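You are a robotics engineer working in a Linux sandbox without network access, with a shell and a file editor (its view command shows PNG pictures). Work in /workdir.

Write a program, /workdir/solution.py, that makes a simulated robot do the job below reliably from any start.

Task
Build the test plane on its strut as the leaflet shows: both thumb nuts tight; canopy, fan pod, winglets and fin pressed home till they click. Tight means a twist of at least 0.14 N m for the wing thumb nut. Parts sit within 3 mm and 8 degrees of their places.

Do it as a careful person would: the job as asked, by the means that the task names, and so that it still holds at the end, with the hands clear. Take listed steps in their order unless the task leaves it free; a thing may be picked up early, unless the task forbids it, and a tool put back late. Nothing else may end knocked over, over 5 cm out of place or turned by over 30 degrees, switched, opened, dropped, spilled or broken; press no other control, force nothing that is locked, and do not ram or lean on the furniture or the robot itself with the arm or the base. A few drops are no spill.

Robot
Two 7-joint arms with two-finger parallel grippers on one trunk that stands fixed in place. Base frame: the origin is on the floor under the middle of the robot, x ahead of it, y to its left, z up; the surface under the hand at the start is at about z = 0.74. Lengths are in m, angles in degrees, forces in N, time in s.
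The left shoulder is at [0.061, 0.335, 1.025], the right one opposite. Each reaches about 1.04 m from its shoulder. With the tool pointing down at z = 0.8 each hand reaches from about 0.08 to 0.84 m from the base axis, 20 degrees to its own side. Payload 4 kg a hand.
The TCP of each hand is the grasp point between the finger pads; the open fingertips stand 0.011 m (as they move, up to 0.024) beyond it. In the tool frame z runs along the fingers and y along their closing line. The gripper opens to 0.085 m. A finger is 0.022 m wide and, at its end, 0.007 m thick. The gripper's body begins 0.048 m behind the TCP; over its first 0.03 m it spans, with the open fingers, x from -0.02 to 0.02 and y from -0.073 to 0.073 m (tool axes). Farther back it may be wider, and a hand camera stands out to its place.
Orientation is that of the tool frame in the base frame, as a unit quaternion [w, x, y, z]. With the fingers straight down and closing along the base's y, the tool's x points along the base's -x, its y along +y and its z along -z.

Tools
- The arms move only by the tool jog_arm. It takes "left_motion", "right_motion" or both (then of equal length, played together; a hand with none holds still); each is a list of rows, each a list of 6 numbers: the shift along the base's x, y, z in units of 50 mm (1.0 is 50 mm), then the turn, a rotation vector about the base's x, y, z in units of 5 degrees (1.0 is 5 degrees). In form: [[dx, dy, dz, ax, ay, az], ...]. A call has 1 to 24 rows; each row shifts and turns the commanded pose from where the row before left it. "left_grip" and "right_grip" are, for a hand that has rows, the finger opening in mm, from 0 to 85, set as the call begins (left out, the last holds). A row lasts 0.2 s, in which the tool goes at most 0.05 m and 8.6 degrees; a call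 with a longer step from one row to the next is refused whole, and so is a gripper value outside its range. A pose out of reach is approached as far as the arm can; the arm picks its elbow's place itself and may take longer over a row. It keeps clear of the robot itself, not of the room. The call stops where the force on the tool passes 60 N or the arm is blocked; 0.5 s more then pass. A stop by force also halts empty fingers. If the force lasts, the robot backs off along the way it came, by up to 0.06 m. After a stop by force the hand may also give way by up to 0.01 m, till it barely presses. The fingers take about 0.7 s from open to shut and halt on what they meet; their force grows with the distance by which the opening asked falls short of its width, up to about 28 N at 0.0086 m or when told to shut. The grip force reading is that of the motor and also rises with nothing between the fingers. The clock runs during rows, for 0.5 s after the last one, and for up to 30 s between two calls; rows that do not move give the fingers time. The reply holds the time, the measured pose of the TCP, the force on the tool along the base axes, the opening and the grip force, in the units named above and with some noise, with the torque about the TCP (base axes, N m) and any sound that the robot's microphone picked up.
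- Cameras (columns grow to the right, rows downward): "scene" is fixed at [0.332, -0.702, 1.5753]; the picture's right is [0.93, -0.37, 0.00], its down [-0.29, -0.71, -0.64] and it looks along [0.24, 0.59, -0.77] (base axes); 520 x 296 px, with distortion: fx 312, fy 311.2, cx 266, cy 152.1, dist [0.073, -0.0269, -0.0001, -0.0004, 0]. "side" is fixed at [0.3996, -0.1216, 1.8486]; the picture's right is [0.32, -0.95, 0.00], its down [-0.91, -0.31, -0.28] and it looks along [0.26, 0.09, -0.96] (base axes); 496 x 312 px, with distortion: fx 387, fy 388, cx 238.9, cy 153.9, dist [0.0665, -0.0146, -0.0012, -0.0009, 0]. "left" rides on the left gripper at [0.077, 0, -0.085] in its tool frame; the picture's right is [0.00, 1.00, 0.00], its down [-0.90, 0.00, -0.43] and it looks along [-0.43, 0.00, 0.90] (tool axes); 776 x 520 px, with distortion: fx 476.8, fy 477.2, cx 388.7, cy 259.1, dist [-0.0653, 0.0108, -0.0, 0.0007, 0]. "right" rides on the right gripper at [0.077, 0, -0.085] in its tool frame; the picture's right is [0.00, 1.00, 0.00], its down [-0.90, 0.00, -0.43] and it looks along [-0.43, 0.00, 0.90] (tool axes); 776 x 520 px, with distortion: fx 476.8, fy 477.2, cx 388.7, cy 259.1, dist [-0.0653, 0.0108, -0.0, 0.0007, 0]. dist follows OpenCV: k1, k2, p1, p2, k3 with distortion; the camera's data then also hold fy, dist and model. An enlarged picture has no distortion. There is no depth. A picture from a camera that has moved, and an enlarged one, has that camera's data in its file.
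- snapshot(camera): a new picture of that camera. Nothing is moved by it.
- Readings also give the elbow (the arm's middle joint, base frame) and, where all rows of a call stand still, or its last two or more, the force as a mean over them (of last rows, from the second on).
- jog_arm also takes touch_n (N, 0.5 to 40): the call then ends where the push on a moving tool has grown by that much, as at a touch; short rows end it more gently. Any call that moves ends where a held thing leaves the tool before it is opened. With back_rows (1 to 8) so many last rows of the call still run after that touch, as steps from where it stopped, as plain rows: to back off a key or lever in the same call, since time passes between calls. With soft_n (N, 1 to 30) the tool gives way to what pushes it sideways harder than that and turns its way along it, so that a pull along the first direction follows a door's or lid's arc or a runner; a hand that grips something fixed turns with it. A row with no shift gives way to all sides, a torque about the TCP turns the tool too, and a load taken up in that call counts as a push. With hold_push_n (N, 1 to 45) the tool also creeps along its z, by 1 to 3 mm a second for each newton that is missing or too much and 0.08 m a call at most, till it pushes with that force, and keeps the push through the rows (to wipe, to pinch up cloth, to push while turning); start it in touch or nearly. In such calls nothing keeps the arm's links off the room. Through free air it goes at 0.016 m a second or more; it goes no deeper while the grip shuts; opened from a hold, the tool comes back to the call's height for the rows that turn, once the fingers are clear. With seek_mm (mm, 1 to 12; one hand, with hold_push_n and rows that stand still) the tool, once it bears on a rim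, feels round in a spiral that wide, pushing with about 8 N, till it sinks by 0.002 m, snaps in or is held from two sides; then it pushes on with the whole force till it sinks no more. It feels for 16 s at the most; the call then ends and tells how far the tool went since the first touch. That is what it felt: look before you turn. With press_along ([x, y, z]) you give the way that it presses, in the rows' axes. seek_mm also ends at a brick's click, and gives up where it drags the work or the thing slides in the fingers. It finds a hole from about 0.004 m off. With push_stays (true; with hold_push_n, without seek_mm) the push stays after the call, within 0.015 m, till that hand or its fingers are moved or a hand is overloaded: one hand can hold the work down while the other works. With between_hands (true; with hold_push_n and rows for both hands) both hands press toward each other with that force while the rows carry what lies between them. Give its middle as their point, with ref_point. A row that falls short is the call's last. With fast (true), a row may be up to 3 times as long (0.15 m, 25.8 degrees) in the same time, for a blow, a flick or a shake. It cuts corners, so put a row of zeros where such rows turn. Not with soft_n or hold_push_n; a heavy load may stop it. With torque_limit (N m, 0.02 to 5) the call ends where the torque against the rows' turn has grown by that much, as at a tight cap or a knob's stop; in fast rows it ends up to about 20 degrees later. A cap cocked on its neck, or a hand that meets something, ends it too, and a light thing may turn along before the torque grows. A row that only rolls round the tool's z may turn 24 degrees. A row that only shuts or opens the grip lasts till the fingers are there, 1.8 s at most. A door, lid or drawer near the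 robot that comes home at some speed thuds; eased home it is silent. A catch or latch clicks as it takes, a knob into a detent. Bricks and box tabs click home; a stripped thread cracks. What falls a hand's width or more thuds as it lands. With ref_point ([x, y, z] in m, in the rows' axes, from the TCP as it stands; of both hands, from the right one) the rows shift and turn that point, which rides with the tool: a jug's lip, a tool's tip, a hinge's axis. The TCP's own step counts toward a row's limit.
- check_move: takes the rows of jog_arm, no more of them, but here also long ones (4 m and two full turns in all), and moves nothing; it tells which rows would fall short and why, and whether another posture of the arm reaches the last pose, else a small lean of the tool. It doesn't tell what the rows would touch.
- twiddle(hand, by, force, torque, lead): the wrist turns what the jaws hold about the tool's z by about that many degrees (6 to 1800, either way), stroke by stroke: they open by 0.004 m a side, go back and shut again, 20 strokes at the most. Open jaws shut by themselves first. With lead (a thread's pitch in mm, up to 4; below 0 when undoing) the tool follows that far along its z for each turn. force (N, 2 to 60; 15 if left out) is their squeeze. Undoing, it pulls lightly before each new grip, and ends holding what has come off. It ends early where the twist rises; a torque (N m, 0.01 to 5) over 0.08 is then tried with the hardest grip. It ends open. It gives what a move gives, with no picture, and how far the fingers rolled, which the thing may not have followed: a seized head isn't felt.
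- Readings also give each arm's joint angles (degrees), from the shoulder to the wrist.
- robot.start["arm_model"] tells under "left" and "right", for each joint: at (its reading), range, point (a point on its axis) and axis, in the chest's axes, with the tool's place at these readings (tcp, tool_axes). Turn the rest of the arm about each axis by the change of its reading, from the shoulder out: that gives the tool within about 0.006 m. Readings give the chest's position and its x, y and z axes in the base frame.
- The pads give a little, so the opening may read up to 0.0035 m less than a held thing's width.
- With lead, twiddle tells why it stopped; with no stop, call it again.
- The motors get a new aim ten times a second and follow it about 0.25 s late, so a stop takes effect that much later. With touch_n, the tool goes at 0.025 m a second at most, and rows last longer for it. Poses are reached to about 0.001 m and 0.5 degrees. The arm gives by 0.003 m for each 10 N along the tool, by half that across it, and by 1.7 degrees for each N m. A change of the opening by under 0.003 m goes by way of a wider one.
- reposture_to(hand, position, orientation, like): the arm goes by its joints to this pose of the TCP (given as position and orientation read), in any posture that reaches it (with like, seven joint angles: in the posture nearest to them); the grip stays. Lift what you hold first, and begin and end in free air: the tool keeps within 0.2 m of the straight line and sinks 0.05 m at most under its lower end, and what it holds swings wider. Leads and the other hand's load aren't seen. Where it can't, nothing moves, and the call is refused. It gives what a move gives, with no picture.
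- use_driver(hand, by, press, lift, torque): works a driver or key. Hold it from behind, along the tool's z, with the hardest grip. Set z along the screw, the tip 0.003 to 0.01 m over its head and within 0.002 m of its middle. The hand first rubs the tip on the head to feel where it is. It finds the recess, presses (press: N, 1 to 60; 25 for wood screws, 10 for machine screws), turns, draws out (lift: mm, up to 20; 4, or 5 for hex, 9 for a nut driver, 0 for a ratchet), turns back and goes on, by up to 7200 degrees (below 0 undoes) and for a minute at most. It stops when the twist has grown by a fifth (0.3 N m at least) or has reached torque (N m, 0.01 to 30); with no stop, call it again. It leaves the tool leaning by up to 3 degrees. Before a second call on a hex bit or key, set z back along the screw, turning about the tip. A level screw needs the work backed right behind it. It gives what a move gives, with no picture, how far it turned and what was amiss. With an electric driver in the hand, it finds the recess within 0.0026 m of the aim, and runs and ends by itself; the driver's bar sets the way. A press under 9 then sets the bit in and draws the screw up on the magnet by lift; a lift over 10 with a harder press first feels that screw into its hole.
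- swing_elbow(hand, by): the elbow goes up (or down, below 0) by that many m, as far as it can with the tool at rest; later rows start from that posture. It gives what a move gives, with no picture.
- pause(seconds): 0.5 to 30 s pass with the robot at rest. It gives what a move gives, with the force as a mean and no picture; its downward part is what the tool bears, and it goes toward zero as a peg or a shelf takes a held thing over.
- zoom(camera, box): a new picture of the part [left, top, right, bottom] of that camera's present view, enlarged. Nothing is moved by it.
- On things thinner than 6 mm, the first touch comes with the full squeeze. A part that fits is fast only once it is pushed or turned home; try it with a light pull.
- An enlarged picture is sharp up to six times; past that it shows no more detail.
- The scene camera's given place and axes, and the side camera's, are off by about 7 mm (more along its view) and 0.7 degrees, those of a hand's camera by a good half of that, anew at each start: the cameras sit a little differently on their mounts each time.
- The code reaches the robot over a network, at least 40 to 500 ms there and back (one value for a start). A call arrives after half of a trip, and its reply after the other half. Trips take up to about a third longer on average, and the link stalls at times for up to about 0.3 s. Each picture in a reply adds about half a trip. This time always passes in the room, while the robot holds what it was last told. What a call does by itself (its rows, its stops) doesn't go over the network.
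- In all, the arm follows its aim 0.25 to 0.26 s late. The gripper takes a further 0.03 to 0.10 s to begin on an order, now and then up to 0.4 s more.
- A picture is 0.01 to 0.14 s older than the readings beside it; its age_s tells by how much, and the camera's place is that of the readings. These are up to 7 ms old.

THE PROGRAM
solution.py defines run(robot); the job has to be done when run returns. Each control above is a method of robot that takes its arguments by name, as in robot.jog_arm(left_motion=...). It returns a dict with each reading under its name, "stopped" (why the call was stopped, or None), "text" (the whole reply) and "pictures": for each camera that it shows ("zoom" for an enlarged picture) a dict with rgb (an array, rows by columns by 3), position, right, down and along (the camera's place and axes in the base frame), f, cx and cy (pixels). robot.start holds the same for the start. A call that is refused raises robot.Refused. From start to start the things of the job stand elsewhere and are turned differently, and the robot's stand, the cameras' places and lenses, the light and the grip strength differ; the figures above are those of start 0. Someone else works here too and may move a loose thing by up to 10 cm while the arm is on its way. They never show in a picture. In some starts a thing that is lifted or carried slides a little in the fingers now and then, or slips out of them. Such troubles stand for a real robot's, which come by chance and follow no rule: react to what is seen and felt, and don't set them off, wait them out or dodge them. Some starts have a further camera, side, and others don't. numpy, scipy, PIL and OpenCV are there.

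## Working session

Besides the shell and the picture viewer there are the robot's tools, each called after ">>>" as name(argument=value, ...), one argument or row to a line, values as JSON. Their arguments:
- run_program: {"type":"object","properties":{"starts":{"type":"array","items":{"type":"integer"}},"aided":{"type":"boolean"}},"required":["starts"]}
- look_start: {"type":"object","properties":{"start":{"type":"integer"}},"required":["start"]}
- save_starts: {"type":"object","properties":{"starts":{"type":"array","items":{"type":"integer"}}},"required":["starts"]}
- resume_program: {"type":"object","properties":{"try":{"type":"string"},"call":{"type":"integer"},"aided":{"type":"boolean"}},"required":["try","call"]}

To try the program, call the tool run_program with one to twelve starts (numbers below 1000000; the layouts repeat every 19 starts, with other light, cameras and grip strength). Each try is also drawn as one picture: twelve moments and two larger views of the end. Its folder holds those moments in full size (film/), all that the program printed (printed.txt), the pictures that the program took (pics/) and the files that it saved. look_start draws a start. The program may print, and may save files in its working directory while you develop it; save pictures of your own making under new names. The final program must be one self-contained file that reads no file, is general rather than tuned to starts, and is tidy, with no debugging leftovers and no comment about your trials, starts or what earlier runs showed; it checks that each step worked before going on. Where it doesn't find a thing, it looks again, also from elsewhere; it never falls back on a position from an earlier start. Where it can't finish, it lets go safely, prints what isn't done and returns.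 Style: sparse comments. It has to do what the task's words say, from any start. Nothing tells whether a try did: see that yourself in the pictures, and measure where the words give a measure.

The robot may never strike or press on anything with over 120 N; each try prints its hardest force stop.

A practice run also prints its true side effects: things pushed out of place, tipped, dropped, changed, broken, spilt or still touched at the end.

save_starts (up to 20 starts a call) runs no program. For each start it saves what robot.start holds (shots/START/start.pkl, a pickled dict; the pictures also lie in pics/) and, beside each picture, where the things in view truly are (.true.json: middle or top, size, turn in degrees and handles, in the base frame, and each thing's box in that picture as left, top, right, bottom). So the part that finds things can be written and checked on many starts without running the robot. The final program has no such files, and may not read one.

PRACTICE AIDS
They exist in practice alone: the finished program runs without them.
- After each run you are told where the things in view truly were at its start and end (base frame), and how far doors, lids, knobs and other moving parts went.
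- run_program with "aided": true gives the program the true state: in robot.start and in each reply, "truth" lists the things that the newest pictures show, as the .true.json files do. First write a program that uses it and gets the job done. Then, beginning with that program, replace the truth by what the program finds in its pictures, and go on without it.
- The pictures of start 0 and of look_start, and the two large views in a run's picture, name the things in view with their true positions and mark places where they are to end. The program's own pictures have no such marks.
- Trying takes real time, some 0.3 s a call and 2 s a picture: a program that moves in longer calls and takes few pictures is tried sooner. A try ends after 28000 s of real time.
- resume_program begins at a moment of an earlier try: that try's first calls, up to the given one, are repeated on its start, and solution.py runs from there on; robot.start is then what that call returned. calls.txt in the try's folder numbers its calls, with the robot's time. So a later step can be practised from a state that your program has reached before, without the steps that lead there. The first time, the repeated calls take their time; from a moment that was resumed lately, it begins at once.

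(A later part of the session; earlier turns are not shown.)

```bash
cd /workdir && cat src/f_plan.py
```

```text
# ---------------------------------------------------------------- planning

# The closing direction (degrees from the part's x) and its roll, the width, the middle of the grip, and a cost.
Pinch = collections.namedtuple("Pinch", "direction width middle cost roll", defaults=(0, 0))
ALL_ROUND = range(0, 180, 15)
PINCHES = {
    "nose weight": [Pinch(90, 22, (0, 0, 13)), Pinch(0, 14, (0, 0, 13), 0.1)],
    "battery": [Pinch(90, 23, (0, 0, 17)), Pinch(0, 44, (0, 0, 17), 0.2)],
    "receiver": [Pinch(90, 24, (0, 0, 17)), Pinch(0, 14, (0, 0, 17), 0.1)],
    "servo": [Pinch(90, 11.8, (2, 0, 14)), Pinch(0, 32, (0, 0, 18), 1),
              Pinch(0, 11.8, (5.5, 0, 32), 1.2), Pinch(90, 11.8, (5.5, 0, 32), 1.2)],
    "canopy": [Pinch(90, 38, (x, 0, 11), abs(x) / 30) for x in (0, -25, 25)],
    "tailplane": [Pinch(0, 40.4, (0, y, 9), abs(y) / 24) for y in (0, 14, -14, 24, -24)],
    "wing": [Pinch(90, 18, (-2, 0, 20)), Pinch(0, 40.5, (-2.2, 0, 20), 0.4)],
    "thumb nut": [Pinch(a, 19.7, (0, 0, 12)) for a in ALL_ROUND],
    "winglet": [Pinch(90, 4, (-5, 0, 24)), Pinch(0, 22, (-10.4, 0, 27), 0.7, 23), Pinch(0, 25, (-7, 0, 19), 0.8, 23)],
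    "fan pod": [Pinch(90, 30, (-2, 0, 31)), Pinch(0, 41.1, (0.5, 0, 31), 0.3)],
    "aerial": [Pinch(a, 9.8, (0, 0, 21)) for a in ALL_ROUND],
    "fin": [Pinch(90, 4, (-6, 0, 38)), Pinch(0, 29, (-8.7, 0, 45), 0.7, 14.5)],
}
# By how many degrees the closing line may be rolled and turned off a pinch when a part is only shifted.
ASKEW = {"nose weight": (10, 45), "battery": (20, 45), "receiver": (10, 45), "servo": (10, 45), "canopy": (30, 15),
         "tailplane": (0, 15), "wing": (10, 15), "thumb nut": (20, 0), "fan pod": (0, 45)}
# What may point up as a fallen part is set down on its way to standing upright, and once it has come to rest.
SIDES = [(up, up) for up in (EX, -EX, EY, -EY)]
HALFWAY = {"nose weight": SIDES, "battery": SIDES, "receiver": SIDES, "servo": SIDES[2:], "fan pod": SIDES[2:],
           "thumb nut": [(turn(EZ, a) @ EX,) * 2 for a in range(0, 360, 30)],
           "canopy": [(turn(EY, a) @ EZ, EZ) for a in (65, -65)],
           **dict.fromkeys(PLATES, [(EY, EY), (turn(EX, -12) @ EZ, EY)])}
PAD = np.array([(s * x, 0, z) for s in (1, -1) for x, z in ((7, 9), (9.8, 7.8), (11, 5), (11, -28))]) * MM


class Place:
    """Where a part goes on its base (mm). It enters by `depth`, the pads keep `low` over the part's foot, and it
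    is let go `short` of its place. A part that clicks can be pressed at the point `press`."""

    def __init__(self, kind, base, at, depth, low, short=0, spins=(0,), press=None):
        self.kind, self.base, self.T = kind, base, pose(np.array(at) * MM)
        self.depth, self.low, self.short = depth * MM, low * MM, short * MM
        self.spins, self.press, self.clicks = spins, press, press is not None


def leaflet():
    """The places in the order of the leaflet's steps."""
    either, round_ = (0, 180), range(0, 360, 30)
    tailplane = Place("tailplane", None, (TAIL_X, 0, 0), 8, 0.5)
    wing = Place("wing", None, (STUD_X, 0, 0), 22, 10)
    return [Place("nose weight", None, (127.35, 0, -7), 12.3, 12, 2.5, either),
            Place("battery", None, (TRAY_X, 0, -13.7), 19, 17, 4, either),
            Place("receiver", None, (58.8, 0, -13.7), 19, 17, 4, either),
            *[Place("servo", None, (x, 0, -15), 15, 17.5) for x in (-56.35, -92.4)],
            Place("canopy", None, (TRAY_X, 0, 0), 16, 3, press=(0, 0, 23)),
            tailplane, wing,
            *[Place("thumb nut", None, (STUD_X, y, 9.2), 13, 3.5, 4.9, round_) for y in (STUD_Y, -STUD_Y)],
            *[Place("winglet", wing, (-4.1, y, 4.4), 6.3, 7.5, press=(-12.5, 0, 38.1)) for y in (-141.2, 141.2)],
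            Place("fan pod", wing, (-2.1, 0, 12.2), 10.4, 18, press=(-2, 0, 46)),
            Place("aerial", None, (-117.5, 0, -9.6), 9.6, 12, 0, round_),
            Place("fin", tailplane, (0, 0, -7.9), 12.4, 22, press=(-12, 0, 68.5))]


class Grasp:
    """A pose of the tool in a part's frame. A grasp that is not `square` to the part only serves to shift it."""

    def __init__(self, T, width, cost, square=True):
        self.T, self.width, self.cost, self.square = T, width, cost, square

    def fitted(self, shape):
        """The grasp centred on what lies between the pads, if they would hold that."""
        points = apply(inv(self.T), shape.skin) / MM - [0, 0, tip_beyond(self.width)]
        held, beside = (points[within(points, [-9 - m, -42, -35], [9 + m, 42, m - 1.5])] for m in (0, 3))
        if not len(held) or np.ptp(held[:, 1]) < 0.6 * self.width:
            return None
        if self.square:
            return self
        held, beside = (p[np.abs(p[:, 1]) < self.width / 2 + 12] for p in (held, beside))
        low, high = held[:, 1].min(initial=0), held[:, 1].max(initial=0)
        if not low < -2 < 2 < high or high - low < 0.6 * self.width or np.ptp(beside[:, 1]) > high - low + 2.5:
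            return None
        if abs(held[held[:, 1] > high - 0.7, 2].mean() - held[held[:, 1] < low + 0.7, 2].mean()) > 0.7 * (high - low):
            return None
        shift = 0, (low + high) / 2, tip_beyond(self.width) - tip_beyond(high - low)
        return Grasp(self.T @ pose(np.array(shift) * MM), high - low, self.cost, False)


def grasps(part, ups, low=None, askew=((0, 0, 0),)):
    """The part's pinches at all leans. The pads keep off a table under each of `ups`, and over the level `low`."""
    floors = [(up, (part.shape.corners @ up).min() + 0.7 * MM) for up in ups] + [(EZ, low)] * (low is not None)
    leans = np.array([[turn(EY, lean) @ turn(EZ, flip) @ UPRIGHT for flip in (0, 180)] for lean in range(-180, 180, 5)])
    found = []
    for (direction, width, middle, cost, own_roll), (roll, skew, slide) in itertools.product(PINCHES[part.kind], askew):
        square = not (roll or skew or slide)
        R = turn(EZ, direction - 90 + skew) @ turn(EX, own_roll + roll) @ leans[::2 - square].reshape(-1, 3, 3)
        R = R[np.all([-R[:, :, 2] @ up > np.cos(np.radians(STEEPEST)) for up, _ in floors], 0)]
        if part.kind in ROUND and square:
            R = R[np.all([np.abs(R[:, :, 1] @ up) < 0.1 for up in ups if abs(up[2]) < 0.9] + [np.ones(len(R))], 0)]
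        pads = np.vstack([PAD + EY * side * (width / 2 + 11) * MM for side in (1, -1)])
        at = (middle + slide * R[:, :, 0]) * MM
        for up, level in floors * 2:
            way = up - R[:, :, 1] * (R[:, :, 1] @ up)[:, None]
            at += way * (np.maximum(level - at @ up - (up @ R @ pads.T).min(1), 0) / (way @ up))[:, None]
        at += R[:, :, 2] * (9 - tip_beyond(width)) * MM
        cost += abs(roll) / 25 + abs(skew) / 60 + abs(slide) / 15 + 0.5 * (not square)
        body = gripper(round(width + 8)).corners.T
        clear = np.all([at @ up + (up @ R @ body).min(1) > level - 0.7 * MM for up, level in floors[:len(ups)]], 0)
        found += [Grasp(pose(p, r), width, cost, square) for p, r in zip(at[clear], R[clear])]
    return found


def stands(kind, lying):
    """What may point up as a part is next set down, and after that."""
    best = EY if kind in PLATES else EZ
    ways = [(EZ, EZ)] * (kind in ASKEW) + HALFWAY.get(kind, [])
    return [(up, landed) for up, landed in ways if up is EZ or angle(up, best) < angle(lying, best) - 30]


def steps(poses):
    """Poses along straight lines, closely spaced where the tool is low."""
    found = []
    for A, B in zip(poses, poses[1:]):
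        n = int(norm(B[:3, 3] - A[:3, 3]) / (9 * MM if A[2, 3] < poses[0][2, 3] + 0.022 else 18 * MM)) + 1
        found += [shifted(A, (B - A)[:3, 3] * i / n) for i in range(1, n + 1)]
    return found


class Way:
    """Poses of the tool from a part outwards, with the opening of the fingers."""

    def __init__(self, poses, opening, cost):
        self.poses, self.opening, self.cost = poses, opening, cost


class Space:
    """The room that the things leave for a hand and its load."""
    ROOMY = 5 * MM

    def __init__(self, things, floor):
        self.points = np.vstack([apply(T, shape.skin) for shape, T in things])
        self.floor = floor

    def gap(self, poses, shape, least, on_floor):
        """The least gap of the shape at poses that differ by shifts; the search ends once it is under `least`."""
        gap, R = self.ROOMY, poses[0][:3, :3]
        sample = shape.sample @ R.T
        if on_floor is not None and any(self.floor.gap_under(sample + T[:3, 3]) < on_floor for T in poses):
            return -1
        points, shifts = self.points @ R, np.array([T[:3, 3] for T in poses]) @ R
        first, last = shifts.min(0), shifts.max(0)
        points = points[within(points, shape.corners.min(0) + first - gap, shape.corners.max(0) + last + gap)]
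        for solid in shape.solids:
            low, high = solid.corners.min(0), solid.corners.max(0)
            swept = points[within(points, low + first - gap, high + last + gap)]
            for shift in shifts if len(swept) else ():
                near = swept[within(swept, low + shift - gap, high + shift + gap)] - shift
                gap = np.min((near @ solid.planes[:, :3].T + solid.planes[:, 3]).max(1), initial=gap)
                if gap < least:
                    return gap
        return gap

    def cramp(self, gap):
        return (1 - gap / self.ROOMY) ** 2

    def open_way(self, hand, T, width, extras):
        """How open fingers get to and from a pose."""
        back, best = -T[:3, 2], None
        routes = [[0.07 * back]]
        if back[2] < 0.99:
            aside = unit(back * [1, 1, 0])
            routes += [[0.07 * EZ], [0.07 * aside + 4 * MM * EZ], [0.02 * back, 0.06 * aside + 0.03 * back],
                       [0.01 * back, 0.15 * aside + 0.01 * back]]
        if self.gap([T], gripper(round(width)), 0.2 * MM, 0.2 * MM) < 0.2 * MM:
            return None
        for (i, extra), (j, route) in itertools.product(enumerate(extras), enumerate(routes)):
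            cost, opening = 0.3 * i + 0.1 * j, round(width + extra)
            if best is None or cost < best.cost:
                poses = [T, shifted(T, route[0] * 0.025 / norm(route[0]))] + [shifted(T, shift) for shift in route]
                poses = [T] + [hand.within_reach(P) for P in poses[1 + (len(route) > 1):]]
                gap = self.gap([T, *steps(poses + [hand.overhead(poses[-1])])], gripper(opening), 1 * MM, 0)
                if gap >= 1 * MM and (best is None or cost + self.cramp(gap) < best.cost):
                    best = Way(poses, opening, cost + self.cramp(gap))
        return best

    def laden_way(self, hand, T, grasp, shape, depth):
        """How a held part gets clear: straight up, or a little up and then aside."""
        rise = max(depth, 3 * MM) + 4 * MM
        routes = [[(rise + 0.012) * EZ]]
        if not depth:
            sides = sorted((turn(EZ, a) @ EX for a in range(0, 360, 30)), key=lambda side: side @ T[:3, 2])
            routes += [[z * EZ, z * EZ + far * side] for far in (0.04, 0.08) for z in (0.02, 8 * MM) for side in sides]
            routes += [[4 * MM * EZ, 4 * MM * EZ + 0.15 * side] for side in sides[:3]]
        for i, route in enumerate(routes):
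            poses = [T] + [shifted(T, shift) for shift in route]
            if not np.allclose(poses, hand.within_reach(np.array(poses), 4 * MM)):
                continue
            path = steps(poses + [hand.overhead(poses[-1])])
            clear = [P @ inv(grasp.T) for P in path if P[2, 3] > poses[1][2, 3] - (1e-6 if i else 0.012)]
            gap = self.gap(clear, shape, 1.5 * MM, 0 if i else None)
            if gap >= 1.5 * MM:
                gap = min(gap + 2 * MM, self.gap(path, gripper(round(grasp.width)), 1 * MM, 0))
                if gap >= 1 * MM:
                    return Way(poses, grasp.width, 0.4 * (i > 0) + 0.5 * self.cramp(gap))
        return None

    def visit(self, hand, grasp, shape, T, depth=0.0, extras=(14, 8)):
        """The ways with open and with laden fingers for a part that stands at T."""
        empty = self.open_way(hand, T @ grasp.T, grasp.width, extras)
        laden = empty and self.laden_way(hand, T @ grasp.T, grasp, shape, depth)
        return laden and (empty, laden)


class Move:
    """One hand takes a part to `goal`, a place or a spot on the mat. Without a grasp, it drags the part there."""

    def __init__(self, hand, grasp, pick, goal, put, cost, offset=None):
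        self.hand, self.grasp, self.pick, self.goal, self.put, self.offset = hand, grasp, pick, goal, put, offset
        self.cost, self.landing = cost + sum(way.cost for way in pick + put), goal


class Planner:
    def __init__(self, scene, hands):
        self.scene, self.hands = scene, hands

    def space(self, part, without=(), extra=()):
        return Space(self.scene.things([part, *without]) + list(extra), self.scene.floor)

    def endings(self, part, place, up):
        """The grasps with which the arms can bring the part to its place, with the turn it then has there."""
        seat = shifted(self.scene.seat(place), place.short * EZ)
        choice, found = [g for g in grasps(part, [up], place.low) if g.cost < 1], []
        for hand, spin in itertools.product(self.hands, place.spins) if choice else ():
            offset = pose(R=turn(EZ, spin))
            goal = seat @ offset
            costs = hand.strain(goal @ np.array([g.T for g in choice]))
            found += [(cost + g.cost, hand, g, offset, goal) for cost, g in zip(costs, choice) if cost < np.inf]
        return sorted(found, key=lambda ending: ending[0])

    def rated(self, options, T):
        """(cost, hand, grasp, ...) tuples, in order of cost once the strain of taking the part at T is added."""
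        found = []
        for hand in self.hands:
            own = [option for option in options if option[1] is hand]
            costs = hand.strain(T @ np.array([option[2].T for option in own])) if own else ()
            found += [(option[0] + cost, *option[1:]) for option, cost in zip(own, costs) if cost < np.inf]
        return sorted(found, key=lambda option: option[0])

    def direct(self, part, T, place, space, endings):
        """The best single carry from T to the place, if there is one."""
        best, limit, picks = None, np.inf, {}
        for cost, hand, grasp, offset, goal in self.rated(endings, T):
            if cost >= limit:
                break
            if (hand, grasp) not in picks:
                picks[hand, grasp] = grasp.fitted(part.shape) and space.visit(hand, grasp, part.shape, T, part.depth)
            pick = picks[hand, grasp]
            put = pick and space.visit(hand, grasp, part.shape, goal, place.depth - place.short + 3 * MM, (8,))
            if put:
                move = Move(hand, grasp, pick, goal, put, cost, offset)
                if move.cost < limit:
                    best, limit = move, move.cost - 0.1
        return best

    def picks(self, part, space, up, most=6):
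        """The best ways of lifting the part that let it be set down again with `up` upwards."""
        roll, skew = ASKEW.get(part.kind, (0, 0))
        ups, found = [part.T[2, :3]] + [up] * int(angle(part.T[2, :3], up) > 30), []
        ways = sorted(itertools.product(range(-roll, roll + 1, 10), range(-skew, skew + 1, 15), (0, 6, -6)), key=any)
        for askew in ways[:1], ways[1:] * (len(ups) == 1):
            options = [(g.cost + angle(g.T[:3, 2], -up) / 100, hand, g)
                       for g in grasps(part, ups, None, askew) for hand in self.hands]
            for cost, hand, grasp in self.rated(options, part.T):
                if len(found) >= most and cost > min(pick[0] for pick in found):
                    break
                grasp = grasp.fitted(part.shape)
                pick = grasp and space.visit(hand, grasp, part.shape, part.T)
                if pick:
                    found.append((cost + pick[0].cost + pick[1].cost, hand, grasp, pick))
            if min((pick[0] for pick in found), default=9) < 1:
                break
        return sorted(found, key=lambda pick: pick[0])[:most]

    def spots(self, part, hand, towards):
        """Roomy spots on the mat in easy reach of the hand, those nearest to a point first."""
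        floor = self.scene.floor
        room = floor.room(self.scene.things([part]) + self.scene.planned())[::5, ::5].ravel()
        points = floor.points[::5, ::5].reshape(-1, 3)
        need = 0.035 + min(part.shape.radius, 0.05)
        cost = norm(points - towards) + 4 * np.maximum(need + 0.03 - room, 0)
        cost += 2 * np.maximum(0.16 - floor.mat_end(-EX) - points[:, 0], 0)
        cost[(room < need - 0.015) | (np.abs(norm(points[:, :2] - hand.shoulder[:2]) - 0.54) > 0.2)] = np.inf
        for _ in range(8):
            if cost.min() < np.inf:
                point = points[cost.argmin()]
                cost[norm(points - point) < 0.05] = np.inf
                yield point

    def placings(self, part, space, hand, grasp, carried, landed, spots, onward):
        """Poses at the spots to set the part down in, with their ways; those first that ease the onward grasps."""
        options = []
        for i, point in enumerate(spots):
            goals = np.array([part.shape.resting(carried, yaw, point) for yaw in range(0, 360, 30)])
            for goal, strain in zip(goals, hand.strain(goals @ grasp.T)):
                if strain < np.inf:
                    later = self.rated(onward, part.shape.landed(goal, landed))
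                    options.append((strain + (later[0][0] if later else 9) + i / 30, goal))
        for _, goal in sorted(options, key=lambda option: option[0])[:8]:
            put = space.visit(hand, grasp, part.shape, goal, extras=(14,))
            if put:
                yield goal, put

    def turn_costs(self, part, T, space, turns, spots):
        """The costs of those among the easiest turnings of the part, from T, for which there is room."""
        for cost, hand, grasp, up, landed in self.rated(turns, T)[:6]:
            if space.visit(hand, grasp, part.shape, T):
                if any(self.placings(part, space, hand, grasp, up, landed, spots[hand], ())):
                    yield cost

    def relay(self, part, place, without=()):
        """A carry to a spot on the mat from which the part gets to its place, or at least nearer to that."""
        space, later = self.space(part, without), self.space(part, without, self.scene.planned(place))
        lying, fallback, towards = part.T[2, :3], None, np.r_[0.5, self.scene.seat(place)[1, 3] / 2, TABLE_Z]
        spots = {hand: list(self.spots(part, hand, towards)) for hand in self.hands}
        # Shifting a fallen part as it lies is the last resort, but comes first off the plane or after a miss.
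        ways, plain_first = stands(part.kind, lying), part.missed != (part.T[2, 3] > TABLE_Z + 0.07)
        if angle(lying, EZ) > 30:
            ways.insert(0 if plain_first else len(ways), (lying, max(part.stances, key=lambda up: up @ lying)))
        for up, landed in ways:
            picks = [] if fallback and (plain_first or up is lying) else self.picks(part, space, up)
            endings = picks and self.endings(part, place, landed)
            turns = [(3 + g.cost, hand, g, *stand) for stand in stands(part.kind, landed) if picks and landed is not EZ
                     for g in grasps(part, [landed, stand[0]]) for hand in self.hands]
            for onward, (cost, hand, grasp, pick) in itertools.product(filter(None, (endings[:60], turns)), picks):
                carried = up if grasp.square else lying
                for goal, put in self.placings(part, space, hand, grasp, carried, landed, spots[hand], onward):
                    move = Move(hand, grasp, pick, goal, put, cost - pick[0].cost - pick[1].cost)
                    move.landing = part.shape.landed(goal, landed)
                    if onward is turns:
                        more = next(self.turn_costs(part, move.landing, later, turns, spots), None)
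                    else:
                        last = self.direct(part, move.landing, place, later, endings)
                        more = last and last.cost
                    if more is not None:
                        move.cost += more
                        return move
                    if angle(lying, landed) > 30 or norm(goal[:3, 3] - part.T[:3, 3]) > 0.1:
                        fallback = fallback or move
        if fallback:
            fallback.cost += 9
        return fallback

    def pulls(self, part, space):
        """The best shifts of the part over the mat, out to where there is more room, after their costs."""
        floor, found = self.scene.floor, []
        room = floor.room(self.scene.things([part]))
        for far, yaw in itertools.product((0.04, 0.07, 0.1), range(0, 360, 20)):
            pull = turn(EZ, yaw) @ EX * far
            path = [shifted(part.T, pull * u + 2 * MM * EZ) for u in np.linspace(0.15, 1, 10)]
            if space.gap(path, part.shape, 0, 0) >= 0:
                easy = min(abs(norm((part.centre + pull - hand.shoulder)[:2]) - 0.54) for hand in self.hands)
                gain = 40 * min(room[floor.cell(part.centre + pull)], 0.06) - 10 * part.on_edge * pull @ part.T[:3, 2]
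                found.append((8 * (far + easy) - gain, pull))
        return sorted(found, key=lambda rated: rated[0])[:24]

    def touches(self, part, pull):
        """Where fingertips can start to shift the part, behind it or on top: a cost, the point and its way."""
        skin = apply(part.T, part.shape.skin)
        top = skin[skin[:, 2] > skin[:, 2].max() - 1.5 * MM]
        for far, side in (0, EX), (0.5, EX), (0.5, -EX), (0.5, EY), (0.5, -EY):
            yield 1.2 + far, top.mean(0) + far * (top[(top @ side).argmax()] - top.mean(0)) + 3 * MM * EZ, pull
        way, side = unit(pull), unit(cross(EZ, pull))
        along, across = (skin - part.centre) @ way, (skin - part.centre) @ side
        for share in (0, 0.45, -0.45) * (not part.on_edge):
            aside = share * across.max()
            point = part.centre + aside * side + (along[np.abs(across - aside) < 8 * MM].min() - 0.022) * way
            yield abs(share), np.r_[point[:2], TABLE_Z + 1.5 * MM], pull + 0.012 * way

    def drag(self, part):
        """A shift of the part with the shut fingers."""
        space, whole, fingers, turns = self.space(part), self.space(None), gripper(0), []
        for lean, yaw, spin in itertools.product(range(0, 61, 15), range(0, 360, 20), range(0, 360, 60)):
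            R = turn(EZ, yaw) @ turn(EY, lean) @ turn(EZ, spin) @ UPRIGHT
            corners = fingers.corners @ R.T
            tip = corners[corners[:, 2] < corners[:, 2].min() + 0.5 * MM].mean(0)
            if (lean or not spin) and norm(tip) < 0.03:
                turns.append(pose(-tip, R))
        options, ways = [], {}
        for (cost, pull), hand in itertools.product(self.pulls(part, space), self.hands):
            for more, point, stroke in self.touches(part, pull):
                starts, ends = (pose(at) @ np.array(turns) for at in (point, point + stroke))
                costs = cost + more + np.maximum(hand.strain(starts), hand.strain(ends))
                options += [(*option, hand, pull) for option in zip(costs, starts, ends) if option[0] < np.inf]
        best = None
        for cost, start, end, hand, pull in sorted(options, key=lambda option: option[0]):
            if best and cost > best.cost - 0.2:
                break
            key = hand, start.tobytes()
            way = ways[key] = ways[key] if key in ways else whole.open_way(hand, start, 0, (0,))
            free = way and space.gap(steps([start, end]), fingers, 1 * MM, 0) >= 1 * MM
            out = free and space.open_way(hand, end, 0, (0,))
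            if out and (not best or cost + way.cost + out.cost < best.cost):
                best = Move(hand, None, (way,), shifted(part.T, pull), (out,), cost)
        return best

    def next_move(self, part, place, without=()):
        endings = self.endings(part, place, part.T[2, :3])
        move = self.direct(part, part.T, place, self.space(part, without), endings)
        if (move is None or move.cost > 2) and not part.depth:
            relay = self.relay(part, place, without)
            if relay and (move is None or relay.cost + 0.7 < move.cost):
                return relay
        return move

    def place_for(self, part):
        return next(p for p in self.scene.places if p.kind == part.kind and p not in self.scene.filled)

    def loose(self, point, radius):
        """The parts that lie within a radius of a point, the nearest first."""
        gaps = [(norm(apply(p.T, p.shape.sample)[:, :2] - point[:2]).min(), p) for p in self.scene.parts
                if p.T is not None and not p.mounted and not p.depth]
        return [p for gap, p in sorted(gaps, key=lambda pair: pair[0]) if gap < radius]

    def clearing(self, part, place):
        """A part to be shifted first, with its move: one that the mounted part would shut in."""
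        seat = self.scene.seat(place)
        outline = apply(seat, part.shape.sample)
        for other in self.loose(seat[:3, 3], part.shape.radius + 0.09) if part.kind in PROPPED else ():
            if other is not part and norm(outline[:, :2] - other.centre[:2]).min() < 0.09:
                upright = angle(other.T[:3, 2], EZ) < 30
                then = upright and self.picks(other, self.space(other, [part], [(part.shape, seat)]), EZ, 1)
                now = then and self.picks(other, self.space(other), EZ, 1)
                if then and then[0][0] < max([0.8] + [pick[0] + 0.4 for pick in now]):
                    continue
                move = self.relay(other, self.place_for(other)) or (not then and self.drag(other))
                if move:
                    return other, move
        return None

    def choose(self, place):
        """The part to be moved next for this place, with its move."""
        parts = [p for p in self.scene.parts if p.kind == place.kind and p.T is not None and not p.mounted]
        moves = [(part, move) for part in parts for move in [self.next_move(part, place)] if move]
        if moves:
            part, move = min(moves, key=lambda pair: pair[1].cost)
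            return (move.offset is not None and self.clearing(part, place)) or (part, move)
        for part in parts:
            for other in self.loose(part.centre, part.shape.radius + 0.08):
                if other is not part and self.next_move(part, place, [other]):
                    move = self.relay(other, self.place_for(other))
                    if move:
                        return other, move
        return next(((part, move) for part in parts if not part.depth for move in [self.drag(part)] if move), None)
```

```bash
cd /workdir && sed -n 1,330p src/g_build.py
```

```text
# ---------------------------------------------------------------- the job

NUT_WIDTH, TIGHT, MOST_TRIES = 19.7, 0.2, 24


class Builder:
    def __init__(self, robot):
        self.ear = Ear()
        self.hands = [Hand(robot, side, robot.start, self.ear) for side in ("left", "right")]
        self.places, self.scene, self.planner = leaflet(), None, None
        self.wide_views, self.tight = [], set()

    # Looking

    def use(self, hand):
        for other in self.hands:
            if other is not hand and norm(other.aim[:3, 3] - other.home[:3, 3]) > 0.02:
                other.travel([other.home])
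        return hand

    def nearer_first(self, point):
        return sorted(self.hands, key=lambda hand: norm(point - hand.shoulder))

    def look(self, target, distance, yaw, lean, hands=None, radius=None):
        """A picture of the target from the side `yaw`, or None if no hand gets there."""
        for hand in hands or self.nearer_first(target):
            T = hand.viewpoint(target, distance, yaw, lean)
            if T is None:
                continue
            way = steps([T, hand.overhead(T)])
            if self.planner and self.planner.space(None).gap(way, gripper(85), 0, 0.01) < 4 * MM:
                continue
            try:
                self.use(hand).travel([T], grip=85)
            except Trouble:
                continue
            if radius:
                return hand.picture(target, radius)
            view = hand.picture()
            view.known = self.scene.things() if self.scene else []
            self.wide_views.append(view)
            return view
        return None

    def overviews(self, plane):
        for along, x in ((-0.43, 0.42), (-0.27, 0.5), (-0.3, 0.77), (0.27, 0.77), (0.29, 0.48)):
            yield np.r_[x, plane[1, 3] + along, TABLE_Z], 0.42, 0, 20

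    def survey(self):
        for hand in sorted(self.hands, key=lambda hand: abs(hand.at[1, 3] - hand.shoulder[1])):
            hand.reposture(hand.viewpoint(np.r_[0.62, 0.8 * hand.shoulder[1], TABLE_Z], 0.5, 0, 25.4))
            self.wide_views.append(hand.picture())
        plane = find_fuselage(self.wide_views)
        for y in (0, 0.5, -0.5):
            if plane is None:
                self.look(np.r_[0.62, y, TABLE_Z], 0.42, 0, 20)
                plane = find_fuselage(self.wide_views)
        if plane is None:
            raise Trouble("the fuselage is not to be seen")
        fits, overviews = [], list(self.overviews(plane))
        for hand in self.hands[::-1]:
            for overview in [o for o in overviews if self.nearer_first(o[0])[0] is hand]:
                self.look(*overview)
            for aside in (0, 25, -25):
                for yaw, distance in ((-125, 0.3), (-45, 0.19), (45, 0.3), (125, 0.19)):
                    self.look(plane[:3, 3], distance, heading(plane[:3, 3] - hand.shoulder) + yaw + aside, 0, [hand])
                fit = calibrate([view for view in self.wide_views if view.mount is hand.mount], plane)
                if fit.score > 0.45:
                    break
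            fits.append(fit)
        if min(fit.score for fit in fits) < 0.3:
            raise Trouble("the cameras' pictures do not fit the fuselage")
        plane = shifted(fits[0].T, (fits[1].T - fits[0].T)[:3, 3] / 2)
        for hand, fit in zip(self.hands[::-1], fits):
            hand.offset = (fit.T - plane)[:3, 3] * [1, 1, 0]
            hand.aim = shifted(hand.aim, -hand.offset)
            for view in self.wide_views:
                if view.mount is hand.mount:
                    view.stated = shifted(view.stated, -hand.offset)
        scene = self.scene = Scene(plane, self.places, self.wide_views)
        scene.find_rack(self.wide_views)
        for part in scene.parts[::-1]:
            scene.find_racked(part, self.wide_views)
        for part in scene.parts:
            if part.kind in ASKEW:
                scene.recognise(part, self.wide_views)
        scene.map_floor()
        for hand in self.hands:
            outwards = unit(hand.shoulder * EY)
            hand.elbow_room = min(hand.elbow_room, scene.floor.mat_end(outwards) - hand.shoulder @ outwards - 0.1)
        self.planner = Planner(scene, self.hands)

    def lookouts(self, near):
        plane = self.scene.plane
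        if near is not None:
            for yaw in (0, 90, -90):
                yield np.r_[near[:2], TABLE_Z], 0.3, yaw, 15 * (not yaw)
        yield from self.overviews(plane)
        for yaw, along in itertools.product((180, 90, -90, 0), (-0.15, 0.1)):
            yield apply(plane, [along, 0, -DECK_HEIGHT]), 0.3, yaw, -15
        for x, along in itertools.product((0.36, 0.92), (-0.45, -0.15, 0.15, 0.4)):
            yield np.r_[x, plane[1, 3] + along, TABLE_Z], 0.36, 0, 20

    def search(self, part):
        """Looks for a lost part where it was last, then everywhere."""
        scene, views, rays, tried, near = self.scene, [], [], [], part.last_seen
        place = self.planner.place_for(part)
        if near is not None and norm((scene.seat(place)[:3, 3] - near)[:2]) < 0.05 and place is self.next_task()[1]:
            self.finish(part, place)
        for view in filter(None, (self.look(*lookout) for lookout in self.lookouts(near) if part.T is None)):
            views.append(view)
            if scene.rack is None:
                scene.find_rack(views)
            scene.find_racked(part, views)
            if part.T is None and part.kind in PROPPED and not part.fell and len(views) > 1:
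                scene.recognise(part, views[-4:])
            latest = scene.rays(part, view)
            islands = [point for _, point in scene.islands(part, {view: view.uncovered(scene.things([part]))})]
            for point in scene.sightings(part, latest, rays)[:3] + islands[:2]:
                if part.T is None and sum(norm(point - other) < 0.015 for other in tried) < 2:
                    tried.append(point)
                    self.examine(part, point, views)
            rays += latest
        part.sought = part.T is None
        scene.map_floor()

    def examine(self, part, point, views):
        """Takes close views of what may be the part."""
        views = best_views(views, part.shape, pose(point - part.shape.middle), self.scene.things([part]), 3)
        lying, loose = self.scene.guesses(part, point, views)
        score, T = max(lying + loose, key=lambda guess: guess[0], default=(0, None))
        if score > 0.4:
            part.T = T
            views = itertools.islice(self.close_views(part, EY, -5, 0.5), 4)
            views = list(itertools.islice((view for view in views if self.scene.rays(part, view)), 2))
            part.T = None
            if len(views) > 1:
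                self.scene.identify(part, point, views)

    def close_views(self, part, side, lean, share=0.7):
        """Enlarged views of the part, first from one side of it and the opposite one, then from others."""
        others, taken = self.scene.things([part]), []
        for more, yaw in itertools.product((0, 15), (0, 180, 25, 155, -25, 205, 60, 120, -60, 240)):
            outlook = part.centre, 0.2 + 0.6 * part.shape.radius, heading(side) + yaw, lean + more
            for hand in self.nearer_first(part.centre):
                T = hand.viewpoint(*outlook)
                if T is None:
                    continue
                lens = hand.lens
                lens.stated = T @ CAMERA_IN_TOOL
                open_ = self.scene.floor.gap_under(np.linspace(part.centre, lens.T[:3, 3], 30)[8:]) > 0.012
                new = all(angle(lens.T[:3, 2], view.T[:3, 2]) > 25 for view in taken)
                if open_ and new and shown_share(lens, part.shape, part.T, others) > share:
                    view = self.look(*outlook, [hand], part.shape.radius + 0.01)
                    if view:
                        taken.append(view)
                        yield view
                        break

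    def study(self, part):
        """Sees from its flanks which end of the canopy slopes more, or how a wing or tailplane leans."""
        scene, canopy, views = self.scene, part.kind == "canopy", []
        for view in self.close_views(part, part.T[:3, int(canopy)], -25 if canopy else -5):
            views.append(view)
            if canopy or len(views) > 1:
                best, other = scene.either_end(part, part.T, views, [6, 4, 3] * (not canopy) + [2, 1.5, 1, 0.7])
                if best.score < 0.3:
                    part.lose(part.centre)
                    raise Trouble(f"the {part.kind} has moved")
                if best.score > other.score + 0.08 / len(views) or not canopy:
                    scene.settle(part, best.T, views)
                    part.studied = True
                    return

    def find_top(self, part):
        """Sees by its label which way up a fallen brick is."""
        for view in self.close_views(part, part.T[:3, 2] + 0.01 * EX, -25 * (abs(part.T[2, 2]) < 0.7)):
            for T, other in itertools.permutations(part.T @ twin for twin in twins(part.kind)):
                label = find_edges(view, LABELS[part.kind], T, 0.7 * MM, self.scene.things([part]))
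                if label and len(label.at) > 10 and unit(view.T[:3, 3] - part.centre) @ T[:3, 2] > 0.5:
                    part.T, part.studied = T if label.strength.mean() > 0.4 else other, True
                    return

    # Handling

    def leave(self, hand, way):
        """Opens the fingers and withdraws them."""
        hand.grip(max(way.opening, hand.opening + 7))
        shift = (hand.at - way.poses[0])[:3, 3]
        hand.follow([(hand.within_reach(shifted(T, shift)), 20 * MM) for T in way.poses[1:]])

    def pick(self, part, move):
        """Takes the part; gives the poses by which it is to be lifted."""
        hand, (way, out), planned, grasp = self.use(move.hand), move.pick, part.T, move.grasp
        hand.travel(way.poses[-1:], grip=way.opening)
        if not self.scene.check(part, hand.picture(part.centre, part.shape.radius + 0.02)):
            part.lose(part.centre)
            raise Trouble(f"the {part.kind} has moved")
        distance, turning = apart(planned, part.T)
        if distance > 4 * MM or turning > 5:
            raise Trouble(f"the {part.kind} lies otherwise than planned")
        goal, *poses = [hand.within_reach(part.T @ inv(planned) @ T, 3 * MM) for T in way.poses]
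        gap = self.scene.floor.gap_under(apply(goal, gripper(round(grasp.width)).corners))
        flat = apply(part.T, part.shape.corners)[:, 2].max() < TABLE_Z + 11 * MM
        goal = shifted(goal, EZ * np.clip((0.4 - 0.8 * flat) * MM - gap, -2 * MM * flat, 2 * MM))
        near = shifted(goal, 5 * MM * unit((poses[0] - goal)[:3, 3]))
        if hand.follow([(T, 8 * MM) for T in poses[-2::-1] + [near]], rest=0, touch_n=4):
            if hand.line(goal, 2.5 * MM, rest=0, touch_n=4):
                hand.home_in(goal, 1.1 * MM)
        reached = apart(hand.at, goal)[0] < 3 * MM
        if reached:
            hand.shut()
        widths = [grasp.width + 3 * (not grasp.square)]
        widths += [pinch.width for pinch in PINCHES[part.kind] if move.offset is None]
        wedge = 6 * (part.kind in PLATES and grasp.width > 5)
        if not reached or not max(1.5, min(widths) - 3.5 - 1.5 * wedge) < hand.opening < widths[0] + 3 + wedge:
            hand.failed.append(goal)
            part.missed = not part.missed
            hand.grip(way.opening)
            hand.follow([(T, 20 * MM) for T in poses])
            part.lose(part.centre)
            raise Trouble(f"the fingers missed the {part.kind}")
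        part.missed, shift = False, (hand.at - out.poses[0])[:3, 3]
        return [hand.within_reach(pose(T[:3, 3] + shift, hand.aim[:3, :3]), 3 * MM) for T in out.poses[1:]]

    def in_hand(self, hand, part, view, margin=0.25):
        """The held part's pose in the tool frame. It counts as slid if that fits the view better by the margin."""
        axes, closing, T = np.kron(np.eye(2), hand.at[:3, :3]), hand.at[:3, 1], hand.at @ part.hold
        slack = axes * [1.5e-3, 5e-4, 2e-4, 0.004, 0.05 if part.kind in PROPPED else 0.01, 0.004]
        starts = [shifted(T, closing * y * MM) for y in (0, 1, -1)]
        edge_on = part.kind in PLATES and hand.opening < 8
        if part.kind in PLATES and not edge_on:
            # Held by its edges, a plate settles along their wedge and turns in its own plane.
            wedge = T[:3, 2] - closing * (closing @ T[:3, 2])
            starts += [shifted(T, wedge * along * MM) for along in (3, -3, -6, -9, -12)]
            slack = np.c_[slack, np.r_[wedge, 0, 0, 0] * 1.5e-3, np.r_[0, 0, 0, T[:3, 1]] * 0.05]
        firm = max((fit_edges([view], part.shape, start, slack, [2.5, 1.5, 1, 0.7, 0.5]) for start in starts),
                   key=lambda fit: fit.score - 10 * apart(fit.T, T)[0])
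        T = shifted(T, closing * (closing @ (firm.T - T)[:3, 3]))
        starts = [shifted(T, -EZ * drop * MM) for drop in (0, 4, 8)]
        starts += [turned(T, turn(closing, a), hand.at[:3, 3]) for a in (10, -10, 20, -20) if not edge_on]
        slack = np.c_[axes * [5e-4, 5e-4, 5e-4, 0.006, 0.006 if edge_on else 0.1, 0.006], 3e-3 * np.eye(6)[2]]
        slid = max((fit_edges([view], part.shape, start, slack, [4, 3, 2, 1.5, 1, 0.7, 0.5]) for start in starts),
                   key=lambda fit: fit.score * min(fit.count, 40))
        return inv(hand.at) @ (slid if slid.score > max(firm.score + margin, 0.7) and slid.count >= 25 else firm).T

    def lower(self, part, move):
        """Sets the held part down at the move's goal."""
        hand, goal = move.hand, move.goal @ inv(part.hold)
        if hand.line(shifted(goal, 6 * MM * EZ), 5 * MM, rest=0, touch_n=2):
            hand.line(shifted(goal, -2 * MM * EZ), 1.5 * MM, touch_n=1.5)
        hand.check_load()
        self.leave(hand, move.put[0])
        self.scene.settle(part, move.landing, [], part.depth)
        view = hand.picture(part.centre, part.shape.radius + 0.03)
        if not (move.grasp.square and apart(move.goal, move.landing)[1] < 30 and self.scene.check(part, view)):
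            studied, before = part.studied, part.T
            part.lose(part.centre)
            if not part.fell and part.kind in ASKEW and angle(before[:3, 2], EZ) < 30:
                self.scene.recognise(part, [view])
            if studied and part.kind == "canopy" and part.T is not None:
                part.T = min(part.T, part.shape.end_for_end(part.T), key=lambda T: apart(T, before)[1])
                part.studied = True

    def set_down(self, part, move):
        if move.grasp.square:
            view = move.hand.picture(apply(move.hand.at @ part.hold, part.shape.middle), part.shape.radius + 0.02)
            part.hold = self.in_hand(move.hand, part, view)
        part.depth = 0.0
        self.lower(part, move)

    def aim_at(self, part, place, move, margin):
        """Measures the held part against its place; gives the pose of the tool that seats it, and the way up."""
        hand, scene = move.hand, self.scene
        between = (apply(hand.at @ part.hold, part.shape.middle) + scene.seat(place)[:3, 3]) / 2
        view = hand.picture(between, max(part.shape.radius, 0.04) + 0.02)
        hold = self.in_hand(hand, part, view, margin)
        base = scene.aligned(place, view, [(part.shape, hand.at @ hold)])
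        seat = shifted(base @ place.T, place.short * EZ) @ move.offset
        return seat @ inv(hold), seat[:3, 2]

    def insert(self, part, place, move):
        """Brings the held part into its place and pushes it home."""
        hand, travel = move.hand, place.depth - place.short
        for attempt, margin in enumerate((0.25 - 0.15 * part.fell, 0.03, 1, 0.03)):
            goal, up = self.aim_at(part, place, move, margin)
            for feel in (False, True):
                hand.line(shifted(goal, (travel + 2.5 * MM) * up), 10 * MM, rest=0, touch_n=8)
                hand.check_load()
                hand.line(shifted(goal, -2 * MM * up * (not place.short)), 2.5 * MM, touch_n=4)
                hand.check_load()
                touch = (hand.at - goal)[:3, 3] @ up
                if feel and touch > (2 * MM if place.clicks else 0.3 * travel) and not self.clicked():
                    hand.push(-up, 8, seek_mm=2.5)
                    hand.check_load()
                height, aside = (hand.at - goal)[:3, 3] @ up, norm(cross((hand.at - goal)[:3, 3], up))
                if self.clicked() or (height < max(0.6 * travel, touch - 0.5 * travel) and aside < 5 * MM):
                    if hand.force @ up < -2:
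                        hand.push(-up, 2)
                    self.push_till_click(hand, -up, (10, 16) if place.clicks else (8,) * int(height > 1.5 * MM))
                    sunk = feel or (hand.at - goal)[:3, 3] @ up < 0.3 * travel
                    if self.clicked() or (attempt and feel if place.clicks else sunk):
                        return
            hand.line(hand.within_reach(shifted(goal, (travel + 15 * MM) * EZ), 3 * MM), 10 * MM, touch_n=12)
            hand.check_load()
        raise Trouble(f"the {part.kind} does not go into its place")

    def mount(self, part, place, move):
        self.ear.clicks = min(self.ear.clicks, self.scene.catches())
        self.insert(part, place, move)
        self.leave(move.hand, move.put[0])
        if not self.finish(part, place, heading(move.offset[:3, 0]), move.hand):
            part.balked = part.fell and part.kind in ASKEW
            raise Trouble(f"the {part.kind} is not home")

    def clicked(self):
        return self.ear.clicks > self.scene.catches()

    def push_till_click(self, hand, direction, forces):
        start = hand.at
        for force in forces:
            if not self.clicked() and (hand.at - start)[:3, 3] @ direction < 0.012:
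                hand.push(direction, force)

    def over(self, point, opening):
        """The hand that gets its fingertips to the point with the least lean, and its pose."""
        options = []
        for hand, tilt in itertools.product(self.hands, np.arange(0, 25, 0.5)):
```

```bash
cd /workdir && sed -n 330,760p src/g_build.py; ls runs/053_start167/pics | tail -40
```

```text
        for hand, tilt in itertools.product(self.hands, np.arange(0, 25, 0.5)):
            arm = point - hand.shoulder
            R = turn(unit(cross(arm, EZ)), tilt) @ turn(EZ, heading(arm)) @ UPRIGHT
            T = pose(point - tip_beyond(opening) * MM * R[:, 2], R)
            options.append((hand.strain(T) + tilt, hand, T))
        return min(options, key=lambda option: option[0])[1:]

    def press(self, part, place):
        """Presses on the part with the fingertips until there is a click."""
        hand, T = self.over(apply(part.T, np.array(place.press) * MM), 1)
        self.use(hand).travel([hand.within_reach(shifted(T, 12 * MM * EZ), 3 * MM)], grip=1)
        if not hand.line(shifted(T, -4 * MM * EZ), 2 * MM, touch_n=2):
            self.push_till_click(hand, -EZ, (10, 18, 26))
        hand.line(hand.within_reach(shifted(hand.at, 0.05 * EZ)))

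    def finish(self, part, place, spin=0, hand=None):
        """Makes sure that a part that was let go at its place is home; tells whether it is."""
        T = shifted(self.scene.seat(place), EZ * place.short * (part.kind == "thumb nut")) @ pose(R=turn(EZ, spin))
        home = (place.clicks and self.clicked()) or self.sits(part, place, T, hand)
        if place.clicks:
            if not self.clicked() and part.T is not None:
                self.press(part, place)
            home = self.clicked()
            if home:
                self.scene.settle(part, T, [], place.depth)
            elif part.T is not None:
                self.sits(part, place, T)
        if home:
            self.scene.fill(place, part)
            for hand in self.hands:
                hand.failed = []
        return home

    def recheck(self):
        """After a catch has popped, presses the part home again or counts it as not mounted."""
        scene = self.scene
        for place, part in list(scene.filled.items()):
            if place.clicks and self.ear.clicks < scene.catches():
                if self.sits(part, place, scene.seat(place)):
                    self.press(part, place)
                else:
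                    scene.empty(place)
        self.ear.clicks = max(self.ear.clicks, scene.catches())

    def sits(self, part, place, T, hand=None):
        """Measures the part against its base, first from where the hand is; tells whether it is at T."""
        self.scene.settle(part, T, [], place.depth)
        plate, best = part.kind in PLATES, None
        first = [hand.picture(part.centre, max(part.shape.radius, 0.04) + 0.02)] if hand and not plate else []
        for view in itertools.chain(first, itertools.islice(self.close_views(part, T[:3, 1], -25 * plate, 0.3), 2)):
            found = self.scene.in_place(part, place, view)
            best = found if found is not None else best
            if found is not None and apart(found, T)[0] < 2.2 * MM and angle(found[:3, 2], T[:3, 2]) < 6:
                part.T = found
                return True
        part.T = best
        if best is None:
            part.lose(T[:3, 3])
        return False

    def shift(self, part, place, move):
        hand = move.hand
        way_out = self.pick(part, move)
        start, hold = part.T, inv(hand.at) @ part.T
        if move.grasp.square:
            hold = turned(hold, swing(hold[:3, :3] @ move.grasp.T[:3, 1], EY), np.zeros(3))
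            hold = shifted(hold, -EY * (hold @ move.grasp.T)[1, 3])
        part.T, part.hold = None, hold
        try:
            try:
                hand.carry(move.put[1].poses[:0:-1], way_out)
                if move.offset is None:
                    self.set_down(part, move)
                else:
                    self.mount(part, place, move)
            except Dropped:
                raise
            except Trouble:
                hand.failed.append(move.put[0].poses[0])
                if hand.load:
                    hand.carry(move.pick[1].poses[:0:-1])
                    self.lower(part, Move(hand, move.grasp, move.pick, start, move.pick, 0))
                raise
        except Trouble as trouble:
            if hand.load:
                if not isinstance(trouble, Dropped):
                    self.let_go(hand)
                part.lose(hand.at[:3, 3])
                part.fell, hand.load = True, 0
            raise

    def drag(self, part, move):
        hand, (way,), (out,) = self.use(move.hand), move.pick, move.put
        part.lose(apply(move.goal, part.shape.middle))
        hand.travel(way.poses[-1:], grip=1)
        hand.failed.append(way.poses[0])
        if hand.follow([(T, 8 * MM) for T in way.poses[-2::-1]], touch_n=4) or apart(hand.at, way.poses[0])[0] < 4 * MM:
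            stroke = (out.poses[0] - way.poses[0])[:3, 3]
            if apply(way.poses[0], gripper(0).corners)[:, 2].min() < TABLE_Z + 4 * MM:
                hand.line(shifted(hand.aim, stroke), 5 * MM, touch_n=6)
            else:
                hand.push(-EZ, 3)
                hand.line(shifted(hand.aim, stroke), 5 * MM, hold_push_n=3, press_along=[0, 0, -1])
            hand.aim = hand.at
            way = out
        shift = (hand.at - way.poses[0])[:3, 3]
        hand.follow([(hand.within_reach(shifted(T, shift)), 10 * MM) for T in way.poses[1:]], touch_n=10)

    def let_go(self, hand):
        """Lowers what the hand holds until it touches, and leaves it there."""
        hand.line(shifted(hand.aim, EZ * (TABLE_Z - hand.aim[2, 3])), 10 * MM, touch_n=2)
        hand.grip(hand.opening + 12)
        hand.line(hand.overhead(hand.at))

    def tighten(self, place):
        nut, seat = self.scene.filled[place], self.scene.seat(place)
        height = max((nut.T - seat)[2, 3], 0)
        hand, T = self.over(seat[:3, 3] + (5.5 * MM + height) * EZ, NUT_WIDTH)
        low = shifted(T, -height * EZ)
        wide, light, tight = NUT_WIDTH + 6.5, NUT_WIDTH - 3.5, False
        back = low @ pose(R=turn(EZ, -90))
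        self.use(hand).travel([hand.within_reach(shifted(back, 0.035 * EZ))], grip=wide + 4)
        if not hand.line(shifted(back, height * EZ), 5 * MM, touch_n=4):
            hand.line(hand.within_reach(shifted(back, 0.06 * EZ)))
            raise Trouble("the fingers do not get round the thumb nut")
        for stroke in range(30):
            hand.home_in(shifted(back, height * EZ), 0.9 * MM)
            if not hand.roll(180, light, torque_limit=0.06) or stroke > 14:
                hand.grip(wide)
                hand.line(shifted(low, height * EZ))
                tight = hand.twist(TIGHT)
            height = max(height - THREAD_PITCH / 2, 0)
            if tight:
                break
            hand.roll(-90 - (heading((inv(low) @ hand.aim)[:3, 0]) + 135) % 360 + 135, wide)
        hand.line(hand.within_reach(shifted(hand.at, 0.06 * EZ)))
        if not (self.sits(nut, place, seat, hand) and tight):
            if nut.T is None:
                self.scene.empty(place)
            raise Trouble("a thumb nut does not get tight")
        self.tight.add(place)

    def step(self, place):
        """One move towards filling the place."""
        scene = self.scene
        parts = [p for p in scene.parts if p.kind == place.kind and not p.mounted]
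        for part in scene.parts:
            if part.T is None and (not part.sought or part is parts[0] and all(p.T is None for p in parts)):
                self.search(part)
        if place in scene.filled:
            return
        part = next((p for p in parts if p.T is not None), None)
        if part is None:
            raise Trouble(f"the {place.kind} is not to be found")
        doubtful = part.kind == "canopy" or (part.kind in LABELS and part.fell)
        if not part.studied and (doubtful or part.kind in PROPPED):
            (self.find_top if part.kind in LABELS else self.study)(part)
        # A part whose attitude is in doubt is first put where it can be seen better.
        unsure = doubtful and not part.studied
        balked, part.balked = part.balked and not part.depth and part.T[2, 3] > TABLE_Z + 0.05, False
        relay = (unsure or balked) and self.planner.relay(part, place)
        choice = (part, relay) if relay or unsure else self.planner.choose(place)
        if not choice or not choice[1]:
            part.lose(part.centre)
            raise Trouble(f"no way to take the {place.kind}")
        if choice[1].grasp:
            self.shift(choice[0], place, choice[1])
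        else:
            self.drag(*choice)

    def next_task(self):
        nuts = [place for place in self.scene.places if place.kind == "thumb nut"]
        for place in self.scene.places:
            if place not in self.scene.filled:
                return self.step, place
            for nut in nuts[::-1] if place is nuts[-1] else ():
                if nut not in self.tight:
                    return self.tighten, nut
        return None

    def inspect(self):
        """Looks over the finished plane; gives a new task if a part has gone from it."""
        view = self.look(self.scene.plane[:3, 3], 0.38, 0, 0)
        for place, part in list(self.scene.filled.items()) if view else ():
            if place.clicks or part.kind == "aerial":
                alike, area = likeness([(view, view.uncovered([]))], part.shape, part.T, False)
                if area > 100 * MM ** 2 and alike < 0.15:
                    self.scene.empty(place)
                    part.lose(part.centre)
        return self.next_task()

    def build(self):
        tries = collections.Counter()
        while task := self.next_task() or self.inspect():
            tries[task] += 1
            if tries[task] > MOST_TRIES:
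                raise Trouble(f"the {task[1].kind} does not get done")
            for action in functools.partial(*task), self.recheck:
                try:
                    action()
                except Trouble as trouble:
                    print("Trying again:", trouble)

    def withdraw(self):
        for hand in self.hands:
            try:
                if hand.load:
                    self.let_go(hand)
                if hand.at[2, 3] < TRAVEL_Z + 0.05:
                    hand.travel([hand.home])
            except Trouble as trouble:
                print("Not withdrawn:", trouble)

    def not_done(self):
        filled = self.scene.filled if self.scene else ()
        loose = [place for place in self.places if place.kind == "thumb nut" and place not in self.tight]
        return ([f"{place.kind} not mounted" for place in self.places if place not in filled]
                + ["thumb nut not tight"] * len(loose))


def run(robot):
    builder = Builder(robot)
    try:
        builder.survey()
        builder.build()
    except Exception as error:
        print(f"Giving up: {error!r}")
    builder.withdraw()
    print("Not done: " + ", ".join(builder.not_done()) if builder.not_done() else "The test plane is built.")
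480_zoom.json
480_zoom.png
485_zoom.json
485_zoom.png
490_right.json
490_right.png
494_zoom.json
494_zoom.png
499_zoom.json
499_zoom.png
504_zoom.json
504_zoom.png
515_left.json
515_left.png
521_zoom.json
521_zoom.png
526_zoom.json
526_zoom.png
532_zoom.json
532_zoom.png
538_zoom.json
538_zoom.png
543_zoom.json
543_zoom.png
547_zoom.json
547_zoom.png
553_zoom.json
553_zoom.png
560_zoom.json
560_zoom.png
568_zoom.json
568_zoom.png
573_zoom.json
573_zoom.png
576_zoom.json
576_zoom.png
582_zoom.json
582_zoom.png
588_right.json
588_right.png
```

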